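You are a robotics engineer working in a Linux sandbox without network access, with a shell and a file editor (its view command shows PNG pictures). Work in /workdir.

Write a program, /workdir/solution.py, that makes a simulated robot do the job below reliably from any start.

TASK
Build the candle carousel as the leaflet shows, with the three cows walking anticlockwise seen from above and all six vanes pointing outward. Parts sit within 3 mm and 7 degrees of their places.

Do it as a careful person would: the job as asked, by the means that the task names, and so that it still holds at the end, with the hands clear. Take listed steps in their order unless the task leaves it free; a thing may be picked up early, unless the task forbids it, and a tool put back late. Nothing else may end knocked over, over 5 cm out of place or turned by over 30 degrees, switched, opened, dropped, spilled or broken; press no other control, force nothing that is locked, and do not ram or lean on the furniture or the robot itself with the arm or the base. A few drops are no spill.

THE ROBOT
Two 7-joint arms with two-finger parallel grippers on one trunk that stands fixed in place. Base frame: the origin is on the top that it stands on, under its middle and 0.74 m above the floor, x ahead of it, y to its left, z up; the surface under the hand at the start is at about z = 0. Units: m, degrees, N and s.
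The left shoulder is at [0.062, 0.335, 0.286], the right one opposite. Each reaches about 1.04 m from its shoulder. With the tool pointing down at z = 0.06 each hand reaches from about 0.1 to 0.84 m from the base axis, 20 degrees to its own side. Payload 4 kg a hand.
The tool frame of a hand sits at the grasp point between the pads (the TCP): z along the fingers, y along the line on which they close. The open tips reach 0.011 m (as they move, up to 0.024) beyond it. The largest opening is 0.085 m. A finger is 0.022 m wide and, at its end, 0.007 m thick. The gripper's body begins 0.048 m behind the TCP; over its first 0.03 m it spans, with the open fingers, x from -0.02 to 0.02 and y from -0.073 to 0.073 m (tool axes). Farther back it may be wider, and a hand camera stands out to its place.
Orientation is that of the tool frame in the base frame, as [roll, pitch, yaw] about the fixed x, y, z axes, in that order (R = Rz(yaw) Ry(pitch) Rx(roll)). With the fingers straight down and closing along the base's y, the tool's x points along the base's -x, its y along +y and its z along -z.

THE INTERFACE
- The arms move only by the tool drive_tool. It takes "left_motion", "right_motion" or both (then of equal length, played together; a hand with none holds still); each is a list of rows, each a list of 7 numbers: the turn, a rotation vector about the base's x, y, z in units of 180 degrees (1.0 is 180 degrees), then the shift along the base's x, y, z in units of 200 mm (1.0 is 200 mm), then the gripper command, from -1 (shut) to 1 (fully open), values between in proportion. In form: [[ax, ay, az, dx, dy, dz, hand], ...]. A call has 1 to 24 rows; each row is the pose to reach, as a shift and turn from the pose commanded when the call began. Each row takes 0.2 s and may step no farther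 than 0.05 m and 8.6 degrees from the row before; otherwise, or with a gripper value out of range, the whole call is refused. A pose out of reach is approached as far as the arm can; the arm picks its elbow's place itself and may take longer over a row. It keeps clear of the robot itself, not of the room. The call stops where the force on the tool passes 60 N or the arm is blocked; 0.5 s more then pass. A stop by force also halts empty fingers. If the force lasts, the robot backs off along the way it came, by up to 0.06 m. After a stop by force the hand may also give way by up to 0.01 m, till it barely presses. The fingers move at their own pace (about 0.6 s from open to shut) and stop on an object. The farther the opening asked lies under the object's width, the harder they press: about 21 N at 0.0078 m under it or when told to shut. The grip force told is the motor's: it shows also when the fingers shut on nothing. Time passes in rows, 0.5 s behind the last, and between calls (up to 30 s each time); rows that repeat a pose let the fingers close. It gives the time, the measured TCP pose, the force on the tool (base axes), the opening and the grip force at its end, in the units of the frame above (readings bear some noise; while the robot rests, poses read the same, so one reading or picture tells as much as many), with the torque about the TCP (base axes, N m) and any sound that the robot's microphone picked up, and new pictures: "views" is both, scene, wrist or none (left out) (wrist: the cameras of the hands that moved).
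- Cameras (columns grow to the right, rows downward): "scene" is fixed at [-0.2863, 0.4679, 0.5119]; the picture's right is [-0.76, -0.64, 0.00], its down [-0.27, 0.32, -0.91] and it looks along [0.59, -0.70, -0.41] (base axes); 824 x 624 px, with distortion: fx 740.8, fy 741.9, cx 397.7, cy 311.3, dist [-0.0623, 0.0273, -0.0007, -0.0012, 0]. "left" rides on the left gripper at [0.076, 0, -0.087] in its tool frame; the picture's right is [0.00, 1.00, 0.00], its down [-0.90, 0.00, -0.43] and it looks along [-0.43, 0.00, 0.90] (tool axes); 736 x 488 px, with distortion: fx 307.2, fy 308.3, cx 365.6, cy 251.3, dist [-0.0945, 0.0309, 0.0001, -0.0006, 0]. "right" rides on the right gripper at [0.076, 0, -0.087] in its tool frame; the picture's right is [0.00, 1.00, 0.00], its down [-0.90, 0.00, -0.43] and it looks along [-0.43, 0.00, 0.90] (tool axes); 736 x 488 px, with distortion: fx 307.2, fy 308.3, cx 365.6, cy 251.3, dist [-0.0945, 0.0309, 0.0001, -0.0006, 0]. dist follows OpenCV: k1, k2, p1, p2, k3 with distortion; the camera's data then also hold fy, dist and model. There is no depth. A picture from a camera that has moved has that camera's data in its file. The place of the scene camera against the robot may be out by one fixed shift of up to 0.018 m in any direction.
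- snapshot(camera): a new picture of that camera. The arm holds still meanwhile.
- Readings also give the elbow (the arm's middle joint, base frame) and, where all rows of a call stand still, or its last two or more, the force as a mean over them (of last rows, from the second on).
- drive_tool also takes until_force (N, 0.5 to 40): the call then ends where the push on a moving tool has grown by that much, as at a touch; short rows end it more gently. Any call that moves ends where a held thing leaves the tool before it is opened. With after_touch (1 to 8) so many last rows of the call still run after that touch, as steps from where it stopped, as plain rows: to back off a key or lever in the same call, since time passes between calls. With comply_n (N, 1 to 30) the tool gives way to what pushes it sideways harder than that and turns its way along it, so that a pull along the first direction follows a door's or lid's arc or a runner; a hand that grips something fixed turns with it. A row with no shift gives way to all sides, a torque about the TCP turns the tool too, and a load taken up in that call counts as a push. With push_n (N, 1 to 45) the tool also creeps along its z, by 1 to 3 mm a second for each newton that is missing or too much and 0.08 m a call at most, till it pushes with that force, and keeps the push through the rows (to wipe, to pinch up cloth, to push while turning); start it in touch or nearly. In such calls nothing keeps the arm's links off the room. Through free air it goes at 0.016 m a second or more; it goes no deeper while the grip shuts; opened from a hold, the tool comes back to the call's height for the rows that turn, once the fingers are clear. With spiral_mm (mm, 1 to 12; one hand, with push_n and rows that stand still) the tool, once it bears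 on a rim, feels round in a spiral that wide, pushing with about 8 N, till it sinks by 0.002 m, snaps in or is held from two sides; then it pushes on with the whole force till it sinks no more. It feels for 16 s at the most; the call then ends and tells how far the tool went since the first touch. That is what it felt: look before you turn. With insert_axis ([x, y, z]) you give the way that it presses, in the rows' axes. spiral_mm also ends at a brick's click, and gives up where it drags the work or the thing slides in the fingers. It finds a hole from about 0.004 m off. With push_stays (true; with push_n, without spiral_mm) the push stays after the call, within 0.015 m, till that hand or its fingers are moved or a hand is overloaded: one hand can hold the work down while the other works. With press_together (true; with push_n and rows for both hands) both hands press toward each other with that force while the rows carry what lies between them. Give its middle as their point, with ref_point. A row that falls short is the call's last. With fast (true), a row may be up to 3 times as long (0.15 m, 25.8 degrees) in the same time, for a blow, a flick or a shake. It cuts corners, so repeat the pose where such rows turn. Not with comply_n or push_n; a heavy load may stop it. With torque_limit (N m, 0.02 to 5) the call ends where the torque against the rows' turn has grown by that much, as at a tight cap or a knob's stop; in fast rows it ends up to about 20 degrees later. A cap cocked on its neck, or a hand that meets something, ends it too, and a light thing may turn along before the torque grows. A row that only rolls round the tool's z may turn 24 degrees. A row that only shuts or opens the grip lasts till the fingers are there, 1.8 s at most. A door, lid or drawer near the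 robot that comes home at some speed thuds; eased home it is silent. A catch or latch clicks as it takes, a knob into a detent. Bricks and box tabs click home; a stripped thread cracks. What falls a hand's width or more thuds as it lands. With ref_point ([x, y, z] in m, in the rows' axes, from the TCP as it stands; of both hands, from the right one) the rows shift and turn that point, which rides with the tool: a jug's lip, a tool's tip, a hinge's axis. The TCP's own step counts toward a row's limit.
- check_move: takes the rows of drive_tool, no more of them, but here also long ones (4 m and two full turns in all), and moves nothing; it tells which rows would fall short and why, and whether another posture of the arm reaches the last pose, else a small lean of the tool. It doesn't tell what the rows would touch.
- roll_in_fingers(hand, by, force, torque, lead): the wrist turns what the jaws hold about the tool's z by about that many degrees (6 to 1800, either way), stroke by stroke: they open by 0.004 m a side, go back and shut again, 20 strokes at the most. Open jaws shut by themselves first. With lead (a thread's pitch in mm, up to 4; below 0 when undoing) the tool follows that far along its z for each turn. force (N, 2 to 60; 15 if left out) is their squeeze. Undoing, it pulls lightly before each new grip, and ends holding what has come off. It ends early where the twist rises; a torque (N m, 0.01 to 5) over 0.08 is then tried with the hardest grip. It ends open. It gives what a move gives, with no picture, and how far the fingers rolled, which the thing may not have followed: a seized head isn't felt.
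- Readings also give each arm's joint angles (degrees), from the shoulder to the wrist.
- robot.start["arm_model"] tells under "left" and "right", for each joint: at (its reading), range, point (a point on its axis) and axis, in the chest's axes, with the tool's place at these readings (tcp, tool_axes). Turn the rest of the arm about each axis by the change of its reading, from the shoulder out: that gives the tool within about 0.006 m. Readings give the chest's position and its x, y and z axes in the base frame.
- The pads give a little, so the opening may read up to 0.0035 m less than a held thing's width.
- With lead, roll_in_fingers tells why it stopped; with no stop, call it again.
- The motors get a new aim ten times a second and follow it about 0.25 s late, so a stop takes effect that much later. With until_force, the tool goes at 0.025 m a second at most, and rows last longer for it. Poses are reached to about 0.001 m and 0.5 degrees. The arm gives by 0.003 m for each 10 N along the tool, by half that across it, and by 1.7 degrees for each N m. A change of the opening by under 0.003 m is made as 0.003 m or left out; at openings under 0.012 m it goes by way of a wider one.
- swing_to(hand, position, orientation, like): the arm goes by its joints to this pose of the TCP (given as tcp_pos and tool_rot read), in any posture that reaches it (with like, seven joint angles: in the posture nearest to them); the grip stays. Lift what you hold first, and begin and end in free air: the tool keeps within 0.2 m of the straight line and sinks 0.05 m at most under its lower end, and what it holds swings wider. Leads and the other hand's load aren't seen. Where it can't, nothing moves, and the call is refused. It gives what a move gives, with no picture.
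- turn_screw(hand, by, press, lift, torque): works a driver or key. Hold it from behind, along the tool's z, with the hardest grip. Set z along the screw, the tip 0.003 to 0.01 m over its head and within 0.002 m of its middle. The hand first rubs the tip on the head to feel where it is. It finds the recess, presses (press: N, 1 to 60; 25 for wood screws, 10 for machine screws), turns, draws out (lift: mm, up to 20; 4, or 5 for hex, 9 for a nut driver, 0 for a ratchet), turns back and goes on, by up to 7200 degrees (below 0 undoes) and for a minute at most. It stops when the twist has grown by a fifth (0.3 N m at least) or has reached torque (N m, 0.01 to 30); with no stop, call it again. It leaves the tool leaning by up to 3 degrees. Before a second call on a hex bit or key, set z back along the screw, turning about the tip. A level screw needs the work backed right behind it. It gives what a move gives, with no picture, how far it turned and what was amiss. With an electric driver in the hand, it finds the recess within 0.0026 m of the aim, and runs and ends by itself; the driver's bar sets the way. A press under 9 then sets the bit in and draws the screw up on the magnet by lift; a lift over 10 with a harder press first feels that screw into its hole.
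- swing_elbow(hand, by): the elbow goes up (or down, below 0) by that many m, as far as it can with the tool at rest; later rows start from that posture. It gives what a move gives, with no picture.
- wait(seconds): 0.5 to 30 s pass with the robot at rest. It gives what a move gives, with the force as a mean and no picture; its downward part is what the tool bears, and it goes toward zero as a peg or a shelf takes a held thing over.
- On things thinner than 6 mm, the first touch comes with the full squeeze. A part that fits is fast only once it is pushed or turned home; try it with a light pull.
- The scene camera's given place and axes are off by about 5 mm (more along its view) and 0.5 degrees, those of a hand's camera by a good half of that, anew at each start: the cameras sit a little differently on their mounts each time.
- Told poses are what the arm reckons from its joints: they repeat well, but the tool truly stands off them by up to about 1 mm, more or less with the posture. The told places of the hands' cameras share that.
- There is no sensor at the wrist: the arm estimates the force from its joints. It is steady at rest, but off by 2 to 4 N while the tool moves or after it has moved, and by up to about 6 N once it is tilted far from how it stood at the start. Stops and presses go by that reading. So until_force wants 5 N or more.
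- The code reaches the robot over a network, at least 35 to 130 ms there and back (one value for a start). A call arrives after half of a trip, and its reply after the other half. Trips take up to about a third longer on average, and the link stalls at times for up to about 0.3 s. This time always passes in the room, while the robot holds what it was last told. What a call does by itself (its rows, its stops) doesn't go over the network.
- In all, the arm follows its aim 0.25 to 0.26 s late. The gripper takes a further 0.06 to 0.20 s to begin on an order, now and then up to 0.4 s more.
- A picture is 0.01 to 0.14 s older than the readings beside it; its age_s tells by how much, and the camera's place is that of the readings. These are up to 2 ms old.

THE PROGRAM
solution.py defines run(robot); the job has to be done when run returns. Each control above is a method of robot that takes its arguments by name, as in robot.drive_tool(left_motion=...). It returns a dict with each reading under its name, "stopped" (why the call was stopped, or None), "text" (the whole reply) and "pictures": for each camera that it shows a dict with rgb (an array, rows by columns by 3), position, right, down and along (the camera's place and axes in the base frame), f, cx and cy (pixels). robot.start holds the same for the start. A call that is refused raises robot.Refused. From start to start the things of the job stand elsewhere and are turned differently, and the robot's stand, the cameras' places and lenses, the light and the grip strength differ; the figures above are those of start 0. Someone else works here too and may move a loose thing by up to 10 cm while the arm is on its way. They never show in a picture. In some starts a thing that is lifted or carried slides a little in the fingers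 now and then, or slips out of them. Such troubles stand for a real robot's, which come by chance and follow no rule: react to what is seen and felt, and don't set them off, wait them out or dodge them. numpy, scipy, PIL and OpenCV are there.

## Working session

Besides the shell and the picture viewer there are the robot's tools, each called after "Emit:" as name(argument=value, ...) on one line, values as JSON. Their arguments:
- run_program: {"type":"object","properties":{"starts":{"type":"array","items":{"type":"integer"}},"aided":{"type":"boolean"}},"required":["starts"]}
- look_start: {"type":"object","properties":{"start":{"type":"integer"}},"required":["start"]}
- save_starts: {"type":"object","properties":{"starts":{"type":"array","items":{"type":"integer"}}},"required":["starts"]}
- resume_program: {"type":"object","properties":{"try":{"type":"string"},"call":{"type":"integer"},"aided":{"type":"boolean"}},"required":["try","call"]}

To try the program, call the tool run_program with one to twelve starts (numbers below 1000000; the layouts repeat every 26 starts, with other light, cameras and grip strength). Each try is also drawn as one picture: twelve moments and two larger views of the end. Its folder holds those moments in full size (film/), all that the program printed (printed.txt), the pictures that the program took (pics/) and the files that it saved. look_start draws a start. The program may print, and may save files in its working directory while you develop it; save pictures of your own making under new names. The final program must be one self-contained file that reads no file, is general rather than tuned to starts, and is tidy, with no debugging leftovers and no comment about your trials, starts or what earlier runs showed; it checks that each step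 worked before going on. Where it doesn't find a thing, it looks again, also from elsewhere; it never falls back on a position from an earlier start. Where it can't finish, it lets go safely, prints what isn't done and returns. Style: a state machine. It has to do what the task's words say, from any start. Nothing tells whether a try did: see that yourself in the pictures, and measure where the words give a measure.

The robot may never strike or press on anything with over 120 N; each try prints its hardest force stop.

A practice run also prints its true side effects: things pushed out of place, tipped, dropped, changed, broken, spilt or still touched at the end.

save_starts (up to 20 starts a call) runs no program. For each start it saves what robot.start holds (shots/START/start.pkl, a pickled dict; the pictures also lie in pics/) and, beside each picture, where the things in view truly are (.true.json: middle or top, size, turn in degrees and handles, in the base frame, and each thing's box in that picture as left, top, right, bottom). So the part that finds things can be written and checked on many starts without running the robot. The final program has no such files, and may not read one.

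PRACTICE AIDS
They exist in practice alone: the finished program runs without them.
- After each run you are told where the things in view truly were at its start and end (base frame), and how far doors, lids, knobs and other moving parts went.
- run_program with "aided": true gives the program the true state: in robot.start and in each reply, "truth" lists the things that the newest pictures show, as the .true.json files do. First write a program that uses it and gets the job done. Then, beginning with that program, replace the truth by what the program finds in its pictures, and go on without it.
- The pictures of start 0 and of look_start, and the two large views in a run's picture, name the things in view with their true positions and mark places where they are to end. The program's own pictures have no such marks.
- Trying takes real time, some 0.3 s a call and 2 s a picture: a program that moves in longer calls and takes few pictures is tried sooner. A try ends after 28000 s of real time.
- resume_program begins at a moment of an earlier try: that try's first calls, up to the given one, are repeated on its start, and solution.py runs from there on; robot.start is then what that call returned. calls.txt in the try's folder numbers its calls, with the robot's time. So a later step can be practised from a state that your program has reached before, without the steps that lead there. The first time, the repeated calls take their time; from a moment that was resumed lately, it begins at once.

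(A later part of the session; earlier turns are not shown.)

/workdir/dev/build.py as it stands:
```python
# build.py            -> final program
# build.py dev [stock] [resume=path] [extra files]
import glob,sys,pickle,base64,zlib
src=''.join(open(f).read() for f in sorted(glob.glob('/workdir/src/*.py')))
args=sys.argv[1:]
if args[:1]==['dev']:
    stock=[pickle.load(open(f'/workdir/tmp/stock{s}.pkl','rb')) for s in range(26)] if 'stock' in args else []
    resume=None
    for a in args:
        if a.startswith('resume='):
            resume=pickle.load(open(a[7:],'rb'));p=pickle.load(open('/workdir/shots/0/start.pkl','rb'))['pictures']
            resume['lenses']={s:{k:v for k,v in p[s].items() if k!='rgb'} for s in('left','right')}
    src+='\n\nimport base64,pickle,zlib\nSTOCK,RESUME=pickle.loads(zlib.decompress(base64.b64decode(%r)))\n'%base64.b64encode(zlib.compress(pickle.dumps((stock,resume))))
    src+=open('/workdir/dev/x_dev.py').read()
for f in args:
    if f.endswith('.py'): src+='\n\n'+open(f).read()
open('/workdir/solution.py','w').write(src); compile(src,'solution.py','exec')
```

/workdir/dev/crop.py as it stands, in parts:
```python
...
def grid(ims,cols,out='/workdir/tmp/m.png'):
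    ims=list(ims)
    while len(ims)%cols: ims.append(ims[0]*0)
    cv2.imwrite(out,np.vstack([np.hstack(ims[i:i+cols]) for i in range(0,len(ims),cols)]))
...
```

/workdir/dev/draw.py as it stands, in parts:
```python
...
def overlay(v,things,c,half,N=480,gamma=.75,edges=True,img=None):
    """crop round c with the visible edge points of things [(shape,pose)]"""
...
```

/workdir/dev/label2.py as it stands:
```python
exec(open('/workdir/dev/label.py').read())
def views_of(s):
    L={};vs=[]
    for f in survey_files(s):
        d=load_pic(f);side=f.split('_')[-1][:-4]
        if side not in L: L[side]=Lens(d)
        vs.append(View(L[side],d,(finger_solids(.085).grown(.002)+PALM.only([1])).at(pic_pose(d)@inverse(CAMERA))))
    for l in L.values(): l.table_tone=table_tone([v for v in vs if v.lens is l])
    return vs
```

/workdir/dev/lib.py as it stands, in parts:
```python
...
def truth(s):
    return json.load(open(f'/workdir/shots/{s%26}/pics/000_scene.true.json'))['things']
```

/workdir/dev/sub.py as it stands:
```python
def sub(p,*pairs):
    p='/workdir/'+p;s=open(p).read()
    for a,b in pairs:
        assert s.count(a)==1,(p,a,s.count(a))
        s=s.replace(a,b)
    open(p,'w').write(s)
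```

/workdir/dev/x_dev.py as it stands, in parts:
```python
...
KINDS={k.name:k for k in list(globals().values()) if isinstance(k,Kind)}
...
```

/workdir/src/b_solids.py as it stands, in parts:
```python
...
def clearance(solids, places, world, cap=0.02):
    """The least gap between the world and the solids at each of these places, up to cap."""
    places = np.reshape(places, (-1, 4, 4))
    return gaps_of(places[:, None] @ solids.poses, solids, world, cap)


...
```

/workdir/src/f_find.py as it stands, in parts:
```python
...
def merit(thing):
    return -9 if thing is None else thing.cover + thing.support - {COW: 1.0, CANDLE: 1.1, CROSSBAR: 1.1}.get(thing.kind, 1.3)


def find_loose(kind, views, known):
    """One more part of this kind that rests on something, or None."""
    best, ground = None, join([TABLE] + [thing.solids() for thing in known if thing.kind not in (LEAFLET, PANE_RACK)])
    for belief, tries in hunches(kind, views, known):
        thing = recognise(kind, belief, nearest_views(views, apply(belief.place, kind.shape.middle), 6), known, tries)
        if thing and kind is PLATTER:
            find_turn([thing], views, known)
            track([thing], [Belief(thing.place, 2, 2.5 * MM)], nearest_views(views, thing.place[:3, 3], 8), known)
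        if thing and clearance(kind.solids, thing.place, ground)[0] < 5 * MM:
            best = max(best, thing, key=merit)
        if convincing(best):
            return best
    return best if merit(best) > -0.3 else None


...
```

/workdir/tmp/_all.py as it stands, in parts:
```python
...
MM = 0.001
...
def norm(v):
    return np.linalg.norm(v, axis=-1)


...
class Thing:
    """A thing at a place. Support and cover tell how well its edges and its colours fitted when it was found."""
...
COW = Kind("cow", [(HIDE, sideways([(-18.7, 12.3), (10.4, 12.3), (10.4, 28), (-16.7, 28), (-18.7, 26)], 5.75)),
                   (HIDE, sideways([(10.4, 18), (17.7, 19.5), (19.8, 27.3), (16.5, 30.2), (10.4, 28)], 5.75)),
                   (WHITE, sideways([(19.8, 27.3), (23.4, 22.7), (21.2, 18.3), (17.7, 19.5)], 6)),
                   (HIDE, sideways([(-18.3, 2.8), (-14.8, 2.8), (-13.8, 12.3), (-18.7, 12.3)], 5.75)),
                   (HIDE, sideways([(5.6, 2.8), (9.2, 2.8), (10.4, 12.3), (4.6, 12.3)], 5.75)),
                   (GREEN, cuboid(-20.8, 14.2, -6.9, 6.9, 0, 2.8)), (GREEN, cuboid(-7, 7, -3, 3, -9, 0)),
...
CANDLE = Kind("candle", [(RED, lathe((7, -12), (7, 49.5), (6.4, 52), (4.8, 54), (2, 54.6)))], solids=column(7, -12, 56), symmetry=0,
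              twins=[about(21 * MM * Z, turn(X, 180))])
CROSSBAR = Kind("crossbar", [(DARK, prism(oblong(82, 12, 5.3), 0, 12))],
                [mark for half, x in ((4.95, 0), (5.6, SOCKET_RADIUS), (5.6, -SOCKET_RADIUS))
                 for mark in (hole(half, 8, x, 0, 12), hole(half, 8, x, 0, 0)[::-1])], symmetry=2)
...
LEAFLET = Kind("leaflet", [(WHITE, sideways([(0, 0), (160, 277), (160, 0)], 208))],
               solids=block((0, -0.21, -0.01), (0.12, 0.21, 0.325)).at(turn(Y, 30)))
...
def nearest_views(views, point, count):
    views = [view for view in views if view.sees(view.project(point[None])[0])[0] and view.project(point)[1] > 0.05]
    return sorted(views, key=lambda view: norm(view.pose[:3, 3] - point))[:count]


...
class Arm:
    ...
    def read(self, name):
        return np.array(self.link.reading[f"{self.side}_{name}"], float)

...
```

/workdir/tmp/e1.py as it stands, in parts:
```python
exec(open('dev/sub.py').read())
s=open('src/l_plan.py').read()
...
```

```bash
cd /workdir && cat src/f_colour.py; sed -n 1,144p src/c_shapes.py | grep -n -A14 -i "def candle\|CANDLE"| head -70
```

```text
# ------------------------------------------------------------------ colours, and finding things by them

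# Each paint as a few clouds of tones (see tones) relative to the table's: middle, and the root of the spread.
PAINTS = (
    (TOP, (-1.20, -0.100, 0.070), (0.600, 0.030, 0.070, -0.020, -0.024, 0.030)),
    (TOP, (-0.30, -0.068, 0.033), (0.200, 0.007, 0.032, -0.006, -0.009, 0.014)),
    (TOP, (-0.00, 0.004, -0.003), (0.158, 0.007, 0.024, -0.005, -0.006, 0.012)),
    (LIGHT, (-0.45, -0.411, 0.160), (0.300, 0.015, 0.053, -0.017, -0.012, 0.019)),
    (LIGHT, (0.16, -0.275, 0.092), (0.208, 0.032, 0.039, -0.015, -0.012, 0.014)),
    (LIGHT, (0.41, -0.213, 0.051), (0.170, 0.011, 0.034, -0.015, -0.012, 0.018)),
    (DARK, (-1.04, -0.217, 0.298), (0.300, 0.016, 0.072, -0.006, -0.028, 0.026)),
    (DARK, (-0.43, -0.165, 0.242), (0.171, 0.026, 0.058, -0.020, -0.027, 0.019)),
    (DARK, (-0.21, -0.018, 0.144), (0.185, 0.045, 0.051, -0.038, -0.035, 0.019)),
    (BROWN, (-0.90, -0.321, 0.283), (0.242, 0.002, 0.048, -0.013, -0.008, 0.023)),
    (BROWN, (-0.23, -0.225, 0.197), (0.179, 0.030, 0.051, -0.017, -0.018, 0.014)),
    (RED, (-1.32, -0.112, 1.178), (0.329, 0.008, 0.078, 0.010, -0.043, 0.147)),
    (RED, (-0.30, 0.110, 0.666), (0.314, 0.035, 0.034, -0.157, -0.063, 0.094)),
    (HIDE, (-0.85, -0.348, 0.481), (0.395, 0.100, 0.082, -0.100, -0.056, 0.053)),
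    (HIDE, (-0.34, -0.242, 0.399), (0.273, 0.095, 0.080, -0.059, -0.040, 0.023)),
    (GREEN, (-1.49, -0.394, -0.249), (0.391, -0.072, 0.129, -0.049, 0.047, 0.149)),
    (GREEN, (-0.54, -0.414, -0.419), (0.275, 0.037, 0.098, -0.003, 0.084, 0.079)),
    (WHITE, (-0.17, 0.001, 0.047), (0.191, 0.017, 0.040, -0.020, -0.007, 0.034)),
    (WHITE, (0.39, 0.100, -0.061), (0.258, 0.015, 0.024, -0.028, -0.006, 0.024)),
)
TONE_LOW, TONE_STEP, TONE_COUNT = np.array([-3, -1, -0.9], "f4"), np.array([0.1, 0.016, 0.016], "f4"), (42, 88, 160)


def tones(rgb):
    """Lightness, blueness and redness on a logarithmic scale."""
    logs = np.log(np.asarray(rgb, "f4") + 6)
    return np.stack([logs[..., 1], logs[..., 2] - logs[..., 1], logs[..., 0] - logs[..., 1]], -1)


@functools.cache
def tone_table():
    """For each paint and tone, from -1 (surely not this paint) to 1 (surely it)."""
    grid = TONE_LOW + TONE_STEP * np.indices(TONE_COUNT, "f4").reshape(3, -1).T
    density = np.zeros((8, len(grid)), "f4")
    for paint, middle, numbers in PAINTS:
        root = np.zeros((3, 3), "f4")
        root[np.tril_indices(3)] = numbers
        off = (grid - np.array(middle, "f4")) @ np.linalg.inv(root).T
        density[paint] += (1 + (off * off).sum(1) / 8) ** -5.5 / np.linalg.det(root)
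    return (2 * density / (density.sum(0) + 0.3) - 1).astype("f2")


def evidence(view, paints, known=(), low=(0, 0), high=CANVAS, above=1.0, depth=FAR):
    """How far each pixel of a window speaks for each paint. Known things explain their own pixels,
    and those that reach over the given height may hide what is looked for."""
    window = slice(low[1], high[1]), slice(low[0], high[0])
    if view.tone_index is None:
        tone = tones(cv2.GaussianBlur(view.rgb.astype("f4"), (0, 0), 0.8)) - view.lens.table_tone.astype("f4")
        cell = np.rint((tone - TONE_LOW) / TONE_STEP).astype(np.int32)
        view.tone_index = np.ravel_multi_index(cell.transpose(2, 0, 1), TONE_COUNT, mode="clip").astype(np.int32)
    maps = np.array([tone_table()[paint][view.tone_index[window]] for paint in paints], "f4")
    explained, hidden = np.zeros((2, *view.range.shape), np.uint8)
    for thing in known:
        if view.faces(thing):
            for paint, points in zip(thing.shape.colours, thing.shape.pieces):
                points = apply(thing.place, points)
                for mask, applies in ((explained, paint in paints), (hidden, points[:, 2].max() > above)):
                    if applies:
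                        view.paint(mask, points, 1)
    explained = cv2.dilate(explained[window], np.ones((4, 4))) > 0
    maps = np.where(explained, np.minimum(maps, 0), maps)
    return np.where(hidden[window] > 0, np.maximum(maps, -0.25), maps) * (view.range[window] > depth)


def table_tone(views):
    """The commonest tone in the middle of the work top, as one camera sees it."""
    points = np.stack(np.meshgrid(np.arange(0.08, 0.5, 0.006), np.arange(-0.35, 0.3, 0.006), [0.0]), -1).reshape(-1, 3)
    found = []
    for view in views:
        pixels = view.project(points)[0]
        found.append(tones(sample(view.rgb, pixels[view.sees(pixels)])))
    found = np.vstack(found)
    tone = np.median(found, 0)
    for radius in (0.1, 0.06, 0.04, 0.03, 0.03, 0.03):
        tone = np.median(found[norm((found - tone) * [0.1, 1, 1]) < radius], 0)
    return tone


class Judge:
    """Scores places of a shape by how much of its paint it covers in some views, and how little else."""

    def __init__(self, shape, belief, views, known):
        centre, reach = apply(belief.place, shape.middle), shape.radius + 2.5 * belief.spread[3:].max() + 0.005
        points, normals, self.areas, colours, self.shown = shape.patches
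        self.middle, self.normals = shape.middle, normals.T.astype("f4")
        self.points = np.vstack([points.T, np.ones(len(points))]).astype("f4")
        paints, self.layers = np.unique(colours, return_inverse=True)
        self.windows = []
        for view in views:
            pixel, depth = view.project(centre)
            half = reach * view.lens.focal / max(depth - reach, 0.03) * (1 + 0.3 * norm(pixel - CENTRE) / view.lens.focal)
            low, high = (np.clip(pixel + sign * half, 0, CANVAS).astype(int) for sign in (-1, 1))
            if depth > 0.04 and (high - low).min() > 8:
                maps = np.pad(evidence(view, list(paints), known, low, high, centre[2] + 4 * MM, depth + 5 * MM), ((0, 0), (2, 2), (2, 2)))
                lens = np.array([[view.lens.focal, 0, CENTRE[0] - low[0] + 2], [0, view.lens.focal, CENTRE[1] - low[1] + 2], [0, 0, 1]])
                self.windows.append((view.pose[:3, 3], lens @ inverse(view.pose)[:3], depth, maps, view.lens.focal))
        self.focus(0.3 * MM)

    def focus(self, blur):
        self.blurred = [np.vstack([cv2.GaussianBlur(layer, (0, 0), max(blur * focal / depth, 0.5)) for layer in maps])
                        for _, _, depth, maps, focal in self.windows]

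    def __call__(self, places):
        """The area in square metres that fits less the area that does not, and the area that is in sight."""
        score, sighted = np.zeros((2, len(places)))
        for (eye, projection, depth, maps, _), image in zip(self.windows, self.blurred):
            sight = unit(np.einsum("nji,nj->ni", places[:, :3, :3], eye - places[:, :3, 3]) - self.middle)
            weights = np.maximum(sight.astype("f4") @ self.normals, 0) * self.shown[np.rint(3 * sight + 3).astype(int) @ [49, 7, 1]]
            u, v, w = ((projection @ places).transpose(1, 0, 2).reshape(-1, 4).astype("f4") @ self.points).reshape(3, len(places), -1)
            w = 1 / np.maximum(w, 0.02)
            rows = np.clip(v * w, 0, maps.shape[1] - 1) + (self.layers * maps.shape[1]).astype("f4")
            found = cv2.remap(image, u * w, rows, cv2.INTER_LINEAR)
            weights *= w * w
            score += (weights * found) @ self.areas * depth ** 2
            sighted += (weights * (np.abs(found) > 0.02)) @ self.areas * depth ** 2
        return score, sighted

    def rate(self, thing):
        (thing.score,), (sighted,) = self(thing.place[None])
        thing.cover = thing.score / (sighted + 2e-5)


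def distinct(kind, places, count, apart=0.004):
    """The first places that differ from those before them."""
    marks = kind.shape.middle + kind.shape.radius * 0.6 * np.array([Z, -Z, X, Y][:4 if kind.symmetry == 1 else 2])
    spots = np.einsum("nij,kj->nki", places[:, :3, :3], marks) + places[:, None, :3, 3]
    chosen, free = [], np.ones(len(places), bool)
    while free.any() and len(chosen) < count:
        chosen.append(np.argmax(free))
        free &= norm(spots - spots[chosen[-1]]).max(1) > apart
    return chosen


def search(kind, belief, judge, tries):
    """The places that the colours speak for most, found by narrowing down a random crowd."""
    random = np.random.default_rng(1)
    points = kind.shape.points[ConvexHull(kind.shape.points).vertices]

    def rated(places):
        places[:, 2, 3] -= np.minimum((places[:, 2, :3] @ points.T).min(1) + places[:, 2, 3] + MM, 0)
        return judge(places)[0] - 2e-6 * len(judge.windows) * (belief.miss(places) ** 2).sum(1)

    places = belief.varied(np.tile(belief.place, (tries, 1, 1)), 9, random)
    places[0] = belief.place
    for share, children, step in ((1 / 12, 8, 4), (1 / 24, 10, 3), (1 / 50, 14, 2.2), (1 / 100, 20, 1.6), (0, 30, 1.1), (0, 30, 0.7), (0, 30, 0.5)):
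        judge.focus(step * 0.6 * MM)
        places = places[np.argsort(-rated(places))[:tries // 4]]
        places = places[distinct(kind, places, max(round(tries * share), 4), 0.005)]
        spread = np.repeat([step * MM / (0.45 * kind.shape.radius), step * MM], 3)
        for _ in range(2):
            brood = belief.varied(np.repeat(places, children, 0), spread * 0.8, random)
            brood[::children] = places
            best = rated(brood).reshape(-1, children).argmax(1)
            places = brood[best + children * np.arange(len(places))]
    scores = rated(places)
    order = np.argsort(-scores)
    return places[order][scores[order] >= scores.max() - 0.2 * abs(scores.max())]


def recognise(kind, belief, views, known, tries=600):
    """The thing at its best place within the belief, with how well its colours and its edges fit there.
    With no tries, only the edges draw it from the believed place."""
    judge = Judge(kind.shape, belief, views, known)
    if not judge.windows:
        return None
    options, places = [], list(search(kind, belief, judge, tries)) if tries else [belief.place]
    if belief.spread[:3].min() > 0.6:
        places += [place @ twin for place in places[:2] for twin in kind.twins]
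    for place in places:
        thing = Thing(kind, place)
        near = Belief(place, 6, 3 * MM, shift(thing.middle)) if belief.spread[:3].max() > 0.6 else belief
        fit([thing], [near], views, known, ROUGH[1:])
        judge.rate(thing)
        options.append(thing)
    most = max([abs(thing.score) for thing in options] + [1e-9])
    return max(options, key=lambda thing: 0.6 * thing.score / most + thing.support)


def track(things, beliefs, views, known, loose_views=()):
    """Follow a part, and the things beside it, from their believed places. Edges that run side by side
    can hold a fit at a wrong place, so the part starts from several."""
    kind, belief, options = things[0].kind, beliefs[0], []
    judge = Judge(kind.shape, belief, views, [*known, *things[1:]])
    scattered = belief.varied(np.tile(belief.place, (8, 1, 1)), 9, np.random.default_rng(0))
    for start in (belief.place, *search(kind, belief, judge, 600), *scattered):
        trial = [Thing(kind, start)] + [Thing(thing.kind, thing.place) for thing in things[1:]]
        fit(trial, beliefs, views, known, ROUGH if start is belief.place else ROUGH[1:], loose_views)
        judge.rate(trial[0])
        surprise = math.log(1 + (belief.miss(trial[0].place) ** 2).sum() / 4)
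        options.append((np.mean([t.support for t in trial[1:]] + [0]) / 2 + trial[0].support + 0.2 * trial[0].cover - 0.04 * surprise, trial))
        if trial[0].support > 0.85:
            break
    for thing, best in zip(things, max(options, key=lambda option: option[0])[1]):
        thing.place, thing.support, thing.cover = best.place, best.support, best.cover
```

```bash
cd /workdir && export OPENBLAS_NUM_THREADS=1; (timeout 560 python3 dev/t_find.py 11 16 6 0 1 2 3 4 5 7 8 12 13 > tmp/o1.txt 2>&1 & timeout 560 python3 dev/t_find.py 10 23 9 14 15 17 18 19 20 21 22 24 25 > tmp/o2.txt 2>&1; wait); cat tmp/o1.txt tmp/o2.txt | cut -c1-220
```

```text
11 40s 6s can(1.6 t0 y-0 c0.54 s0.67) can(4.0 t172 y0 c0.78 s0.55) MISS platter vane | refound platter vane vane
16 31s 3s can(4.9 t176 y-0 c0.73 s0.54) cow(3.1 t6 y-2 c0.59 s0.61) .  | refound
6 37s 13s can(1.4 t0 y-0 c0.54 s0.64) lante(c0.68 s0.39) MISS platter pillar vane | refound platter pillar vane vane vane vane
0 32s 9s can(0.8 t0 y0 c0.59 s0.60) MISS platter vane | refound platter vane vane vane vane vane vane
1 30s 3s can(0.6 t0 y-0 c0.58 s0.60) can(6.9 t178 y0 c0.68 s0.64) .  | refound
2 27s 3s can(1.8 t0 y-0 c0.53 s0.61) cow(2.7 t7 y-0 c0.65 s0.59) .  | refound
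3 31s 4s can(2.3 t0 y-0 c0.49 s0.72) . van(1.8 t0 y-0 c0.64 s0.77)  | refound
4 52s 7s van(119.5 t64 y-73 c0.95 s0.34) . van(147.0 t52 y-88 c0.91 s0.34) MISS platter | refound platter vane vane
5 33s 4s can(1.1 t0 y0 c0.56 s0.58) .  | refound
7 33s 4s .  | refound
8 36s 4s .  | refound
12 33s 4s can(2.3 t0 y0 c0.55 s0.60) cow(4.7 t17 y1 c0.58 s0.58) .  | refound
13 31s 3s can(3.0 t0 y-0 c0.59 s0.70) .  | refound
10 33s 10s cow(18.3 t138 y25 c0.35 s0.50) MISS platter vane | refound platter cow vane vane vane vane vane vane
23 46s 7s pil(483.0 t164 y0 c0.91 s0.36) cow(2.6 t1 y-1 c0.39 s0.71) . van(228.0 t46 y-10 c0.89 s0.32) MISS platter cow | refound platter pillar vane
9 34s 3s can(0.7 t0 y-0 c0.58 s0.63) can(1.5 t0 y-0 c0.53 s0.67) cow(2.9 t7 y-1 c0.27 s0.72) .  | refound
14 28s 3s can(1.1 t0 y-0 c0.57 s0.57) .  | refound
15 26s 3s can(1.1 t0 y-0 c0.57 s0.64) cow(1.6 t2 y1 c0.34 s0.75) .  | refound
17 27s 3s can(0.9 t0 y-0 c0.54 s0.58) can(1.7 t0 y-0 c0.55 s0.66) .  | refound
18 27s 3s can(1.3 t0 y-0 c0.56 s0.58) cow(1.3 t2 y1 c0.27 s0.75) .  | refound
19 33s 4s .  | refound
20 36s 4s can(0.3 t0 y0 c0.54 s0.57) can(1.1 t0 y-0 c0.55 s0.58) .  | refound
21 40s 16s can(1.4 t3 y0 c0.63 s0.56) platt(c0.31 s0.38) . MISS platter vane | refound
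22 33s 4s can(2.4 t0 y0 c0.53 s0.58) .  | refound
24 32s 4s can(0.5 t0 y-0 c0.55 s0.59)  | refound
25 31s 4s can(1.1 t0 y0 c0.56 s0.59) .  | refound
```

```bash
cd /workdir && python3 - <<'E'
exec(open('dev/sub.py').read())
sub('src/f_find.py',("clearance(kind.solids, thing.place, ground)[0] < 5 * MM:","clearance(kind.solids, thing.place, ground)[0] < 15 * MM:"),
("""    return -9 if thing is None else thing.cover + thing.support - {COW: 1.0, CANDLE: 1.1, CROSSBAR: 1.1}.get(thing.kind, 1.3)""",
"""    \"\"\"How much better a thing fits than a wrong guess would. No candle stands on its tip.\"\"\"
    if thing is None or thing.kind is CANDLE and thing.place[2, 2] < -0.8:
        return -9
    return thing.cover + thing.support - {COW: 1.0, CANDLE: 1.0, CROSSBAR: 1.1}.get(thing.kind, 1.3)"""))
E
grep -n "def clearance" -A22 src/b_solids.py | head -40
export OPENBLAS_NUM_THREADS=1; (timeout 560 python3 dev/t_find.py 11 16 6 0 1 2 3 4 5 7 8 12 13 > tmp/o1.txt 2>&1 & timeout 560 python3 dev/t_find.py 10 23 9 14 15 17 18 19 20 21 22 24 25 > tmp/o2.txt 2>&1; wait); cat tmp/o1.txt tmp/o2.txt | cut -c1-220
```

```text
86:def clearance(solids, places, world, cap=0.02):
87-    """The least gap between the world and the solids at each of these places, up to cap."""
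88-    places = np.reshape(places, (-1, 4, 4))
89-    return gaps_of(places[:, None] @ solids.poses, solids, world, cap)
90-
91-
92-OPEN = 0.085
93-CAMERA = shift((0.076, 0, -0.087)) @ turn(Y, -25.55) @ turn(Z, 90)
94-
95-
96-def tip_reach(opening):
97-    """How far the finger tips stand beyond the TCP; they swing on links as they open."""
98-    return math.sqrt(0.0575 ** 2 - (opening / 2 - 0.0057) ** 2) - 0.033
99-
100-
101-def pad_solids(opening):
102-    h, tip = opening / 2, tip_reach(opening)
103-    pad = block((-0.011, h, tip - 0.0375), (0.011, h + 0.0075, tip))
104-    return pad + pad.at(turn(Z, 180))
105-
106-
107-def finger_solids(opening):
108-    h, tip = opening / 2, tip_reach(opening)
11 37s 4s can(3.2 t6 y0 c0.66 s0.58) . van(1.5 t0 y-0 c0.60 s0.80)  | refound
16 38s 4s cow(3.1 t6 y-2 c0.59 s0.61) .  | refound
6 34s 7s . MISS pillar | refound pillar
0 31s 4s .  | refound
1 37s 4s can(1.7 t0 y0 c0.54 s0.56) .  | refound
2 33s 4s cow(2.7 t7 y-0 c0.65 s0.59) .  | refound
3 31s 3s . van(1.8 t0 y-0 c0.64 s0.77)  | refound
4 24s 3s .  | refound
5 24s 3s .  | refound
7 25s 3s .  | refound
8 26s 3s .  | refound
12 25s 3s cow(4.7 t17 y1 c0.58 s0.58) .  | refound
13 24s 3s can(3.0 t0 y-0 c0.59 s0.70) .  | refound
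10 32s 6s cow(48.1 t144 y38 c0.65 s0.35) .  | refound cow
23 35s 6s cow(2.6 t1 y-1 c0.39 s0.71) . van(2.1 t-0 y1 c0.69 s0.71) MISS cow | refound pillar
9 40s 3s cow(2.9 t7 y-1 c0.27 s0.72) .  | refound
14 33s 4s .  | refound
15 32s 4s cow(1.6 t2 y1 c0.34 s0.75) .  | refound
17 34s 4s can(0.9 t0 y-0 c0.54 s0.58) .  | refound
18 29s 3s cow(1.3 t2 y1 c0.27 s0.75) .  | refound
19 24s 3s .  | refound
20 26s 3s can(0.3 t0 y0 c0.54 s0.57) .  | refound
21 24s 3s can(1.4 t0 y0 c0.52 s0.55) platt(c0.31 s0.38) .  | refound platter stand
22 24s 3s can(2.4 t0 y0 c0.53 s0.58) .  | refound
24 23s 3s   | refound
25 24s 3s .  | refound
```

```bash
cd /workdir && cat dev/label2.py dev/label.py | head -50; cat dev/crop.py
```

```text
exec(open('/workdir/dev/label.py').read())
def views_of(s):
    L={};vs=[]
    for f in survey_files(s):
        d=load_pic(f);side=f.split('_')[-1][:-4]
        if side not in L: L[side]=Lens(d)
        vs.append(View(L[side],d,(finger_solids(.085).grown(.002)+PALM.only([1])).at(pic_pose(d)@inverse(CAMERA))))
    for l in L.values(): l.table_tone=table_tone([v for v in vs if v.lens is l])
    return vs
exec(open('/workdir/dev/draw.py').read())
LONG=((16,7),(12,5),(8,4),(6,3),(4,2),(3,1.2),(2,.7),(2,.5),(2,.5))
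def sviews(s):
    _L.clear();return [mkview(load_pic(f),f.split('_')[-1][:-4]) for f in survey_files(s)]
def truth_things(s):
    o=[]
    for t in truth(s):
        n=t['name'].split()[-1];c=np.array(t['centre']);y=t['yaw']
        if n=='base':o.append(Thing(BASE,upright((*c[:2],0),y)))
        if n=='hub':o.append(Thing(HUB,upright((*c[:2],0),y)))
        if n=='crossbar' and t['tilt']<2:o.append(Thing(CROSSBAR,upright((*c[:2],0),y)))
        if n=='pillar':o.append(Thing(PILLAR,upright((*c[:2],.024),y)))
        if n=='candle':o.append(Thing(CANDLE,upright((*c[:2],.024),y)))
        if n=='cow' and t['tilt']<2:o.append(Thing(COW,upright(c,y)@shift(-COW.shape.middle)))
        if n=='vane' and t['tilt']<2:o.append(Thing(VANE,upright(c,y)@shift(-VANE.shape.middle)))
        if n=='vane' and t['tilt']==75:o.append(Thing(VANE,upright(c,y)@turn(Y,-5.2)@turn(X,-75)@shift(-VANE.shape.middle)))
    return o
KINDS={k.name:k for k in list(globals().values()) if isinstance(k,Kind)}
def boot(s):
    b=pickle.load(open('/workdir/tmp/boot.pkl','rb'))[s];vs=sviews(s)
    for k,l in _L.items(): l.offset=b['lens'][k[2]]
    return vs,[Thing(KINDS[n],T) for n,T,q in b['things']]
if "Kind" not in globals(): exec(open("/workdir/dev/lib.py").read())
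def upview(d,c,half,N=560,gamma=.8):
    """virtual pinhole view centred on c with z up; returns image and its camera"""
    o=np.array(d['position']);a=unit(np.array(c)-o); up=Z if abs(a[2])<.97 else X
    T=frame(a,np.cross(a,up),o); f=N/2/(half/norm(np.array(c)-o))
    v=dict(position=o,along=T[:3,2],right=T[:3,0],down=T[:3,1],f=f,fy=f,cx=N/2,cy=N/2,dist=[0]*5)
    u,w=np.meshgrid(np.arange(N),np.arange(N));P=apply(T,np.stack([(u-N/2)/f,(w-N/2)/f,u*0+1],-1).reshape(-1,3))
    uv,_=proj(d,P);im=cv2.remap(d['rgb'][:,:,::-1].copy(),uv[:,0].reshape(N,N).astype('f4'),uv[:,1].reshape(N,N).astype('f4'),cv2.INTER_CUBIC)
    return (255*(im/255.)**gamma).astype(np.uint8),v
def grid(ims,cols,out='/workdir/tmp/m.png'):
    ims=list(ims)
    while len(ims)%cols: ims.append(ims[0]*0)
    cv2.imwrite(out,np.vstack([np.hstack(ims[i:i+cols]) for i in range(0,len(ims),cols)]))
def R5(n): return load_pic(glob.glob(f'/workdir/runs/005_start2/pics/{n:03d}_*.png')[0])
```

```bash
cd /workdir && cat > tmp/t_miss.py <<'E'
__name__='x';exec(open('/workdir/dev/t_find.py').read())
ims=[]
for s,name in ((6,'pillar'),(23,'cow'),(10,'cow')):
    vs=views_of(s);d=pickle.load(open(f'/workdir/tmp/stock{s}.pkl','rb'));th=[Thing(KINDS[n],T) for n,T in d['things']]
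    vs[0].lens.offset,vs[-1].lens.offset=d['lens']
    for t in truth(s):
        if t['name'].split()[-1]==name:
            c=np.array(t['centre']);dd=min(norm(x.middle-c) for x in th if x.kind.name==name);print(s,name,c,t['tilt'],t['yaw'],f'{dd*1e3:.1f}')
            if dd>.008:
                for v in nearest_views(vs,c,4): ims.append(overlay(v,[(x.shape,x.place) for x in th if norm(x.middle-c)<.13 and x.kind is not LEAFLET],c,.07,400))
grid(ims,4)
E
python3 tmp/t_miss.py
```

```text
6 pillar [ 0.436 -0.348  0.082] 0 -74.0 0.9
6 pillar [ 0.451 -0.402  0.082] 0 -74.0 55.2
23 cow [ 0.281 -0.437  0.02 ] 0 -17.0 2.6
23 cow [ 0.519 -0.445  0.02 ] 0 121.0 239.2
23 cow [ 0.165 -0.089  0.02 ] 0 178.0 0.7
10 cow [ 0.157 -0.249  0.02 ] 0 175.0 0.9
10 cow [ 0.449 -0.498  0.02 ] 0 -120.0 0.9
10 cow [ 0.513 -0.452  0.02 ] 0 -147.0 48.1
```

View /workdir/tmp/m.png

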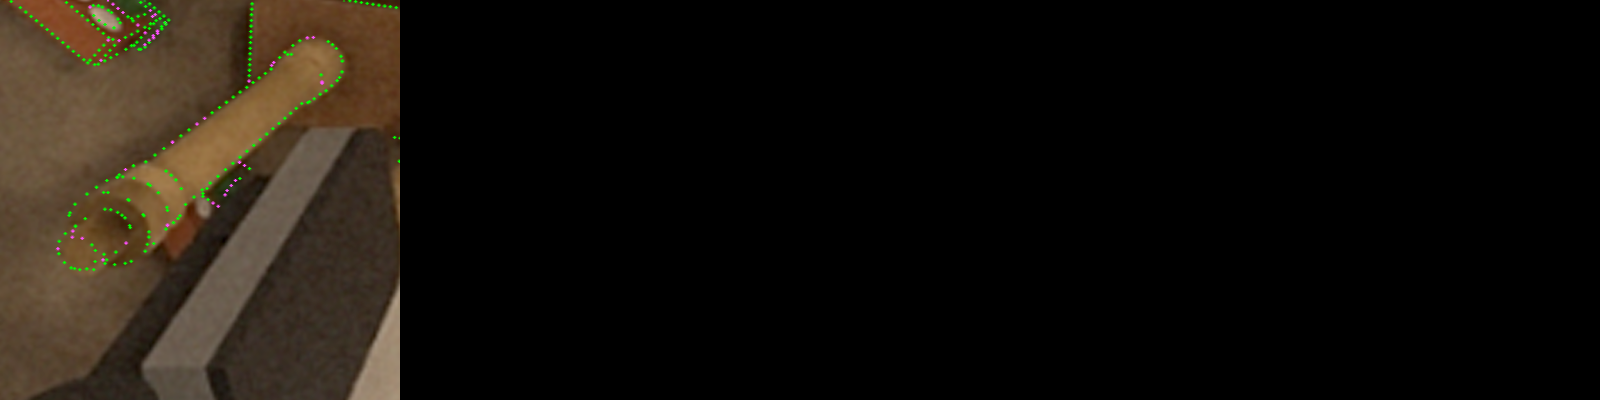

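```bash
cd /workdir && echo "DEV_TROUBLES=12;STEPLOG=False" > tmp/x_run.py && python3 dev/build.py dev tmp/x_run.py && cp -r src tmp/src_bak4
```

```text
(no output)
```

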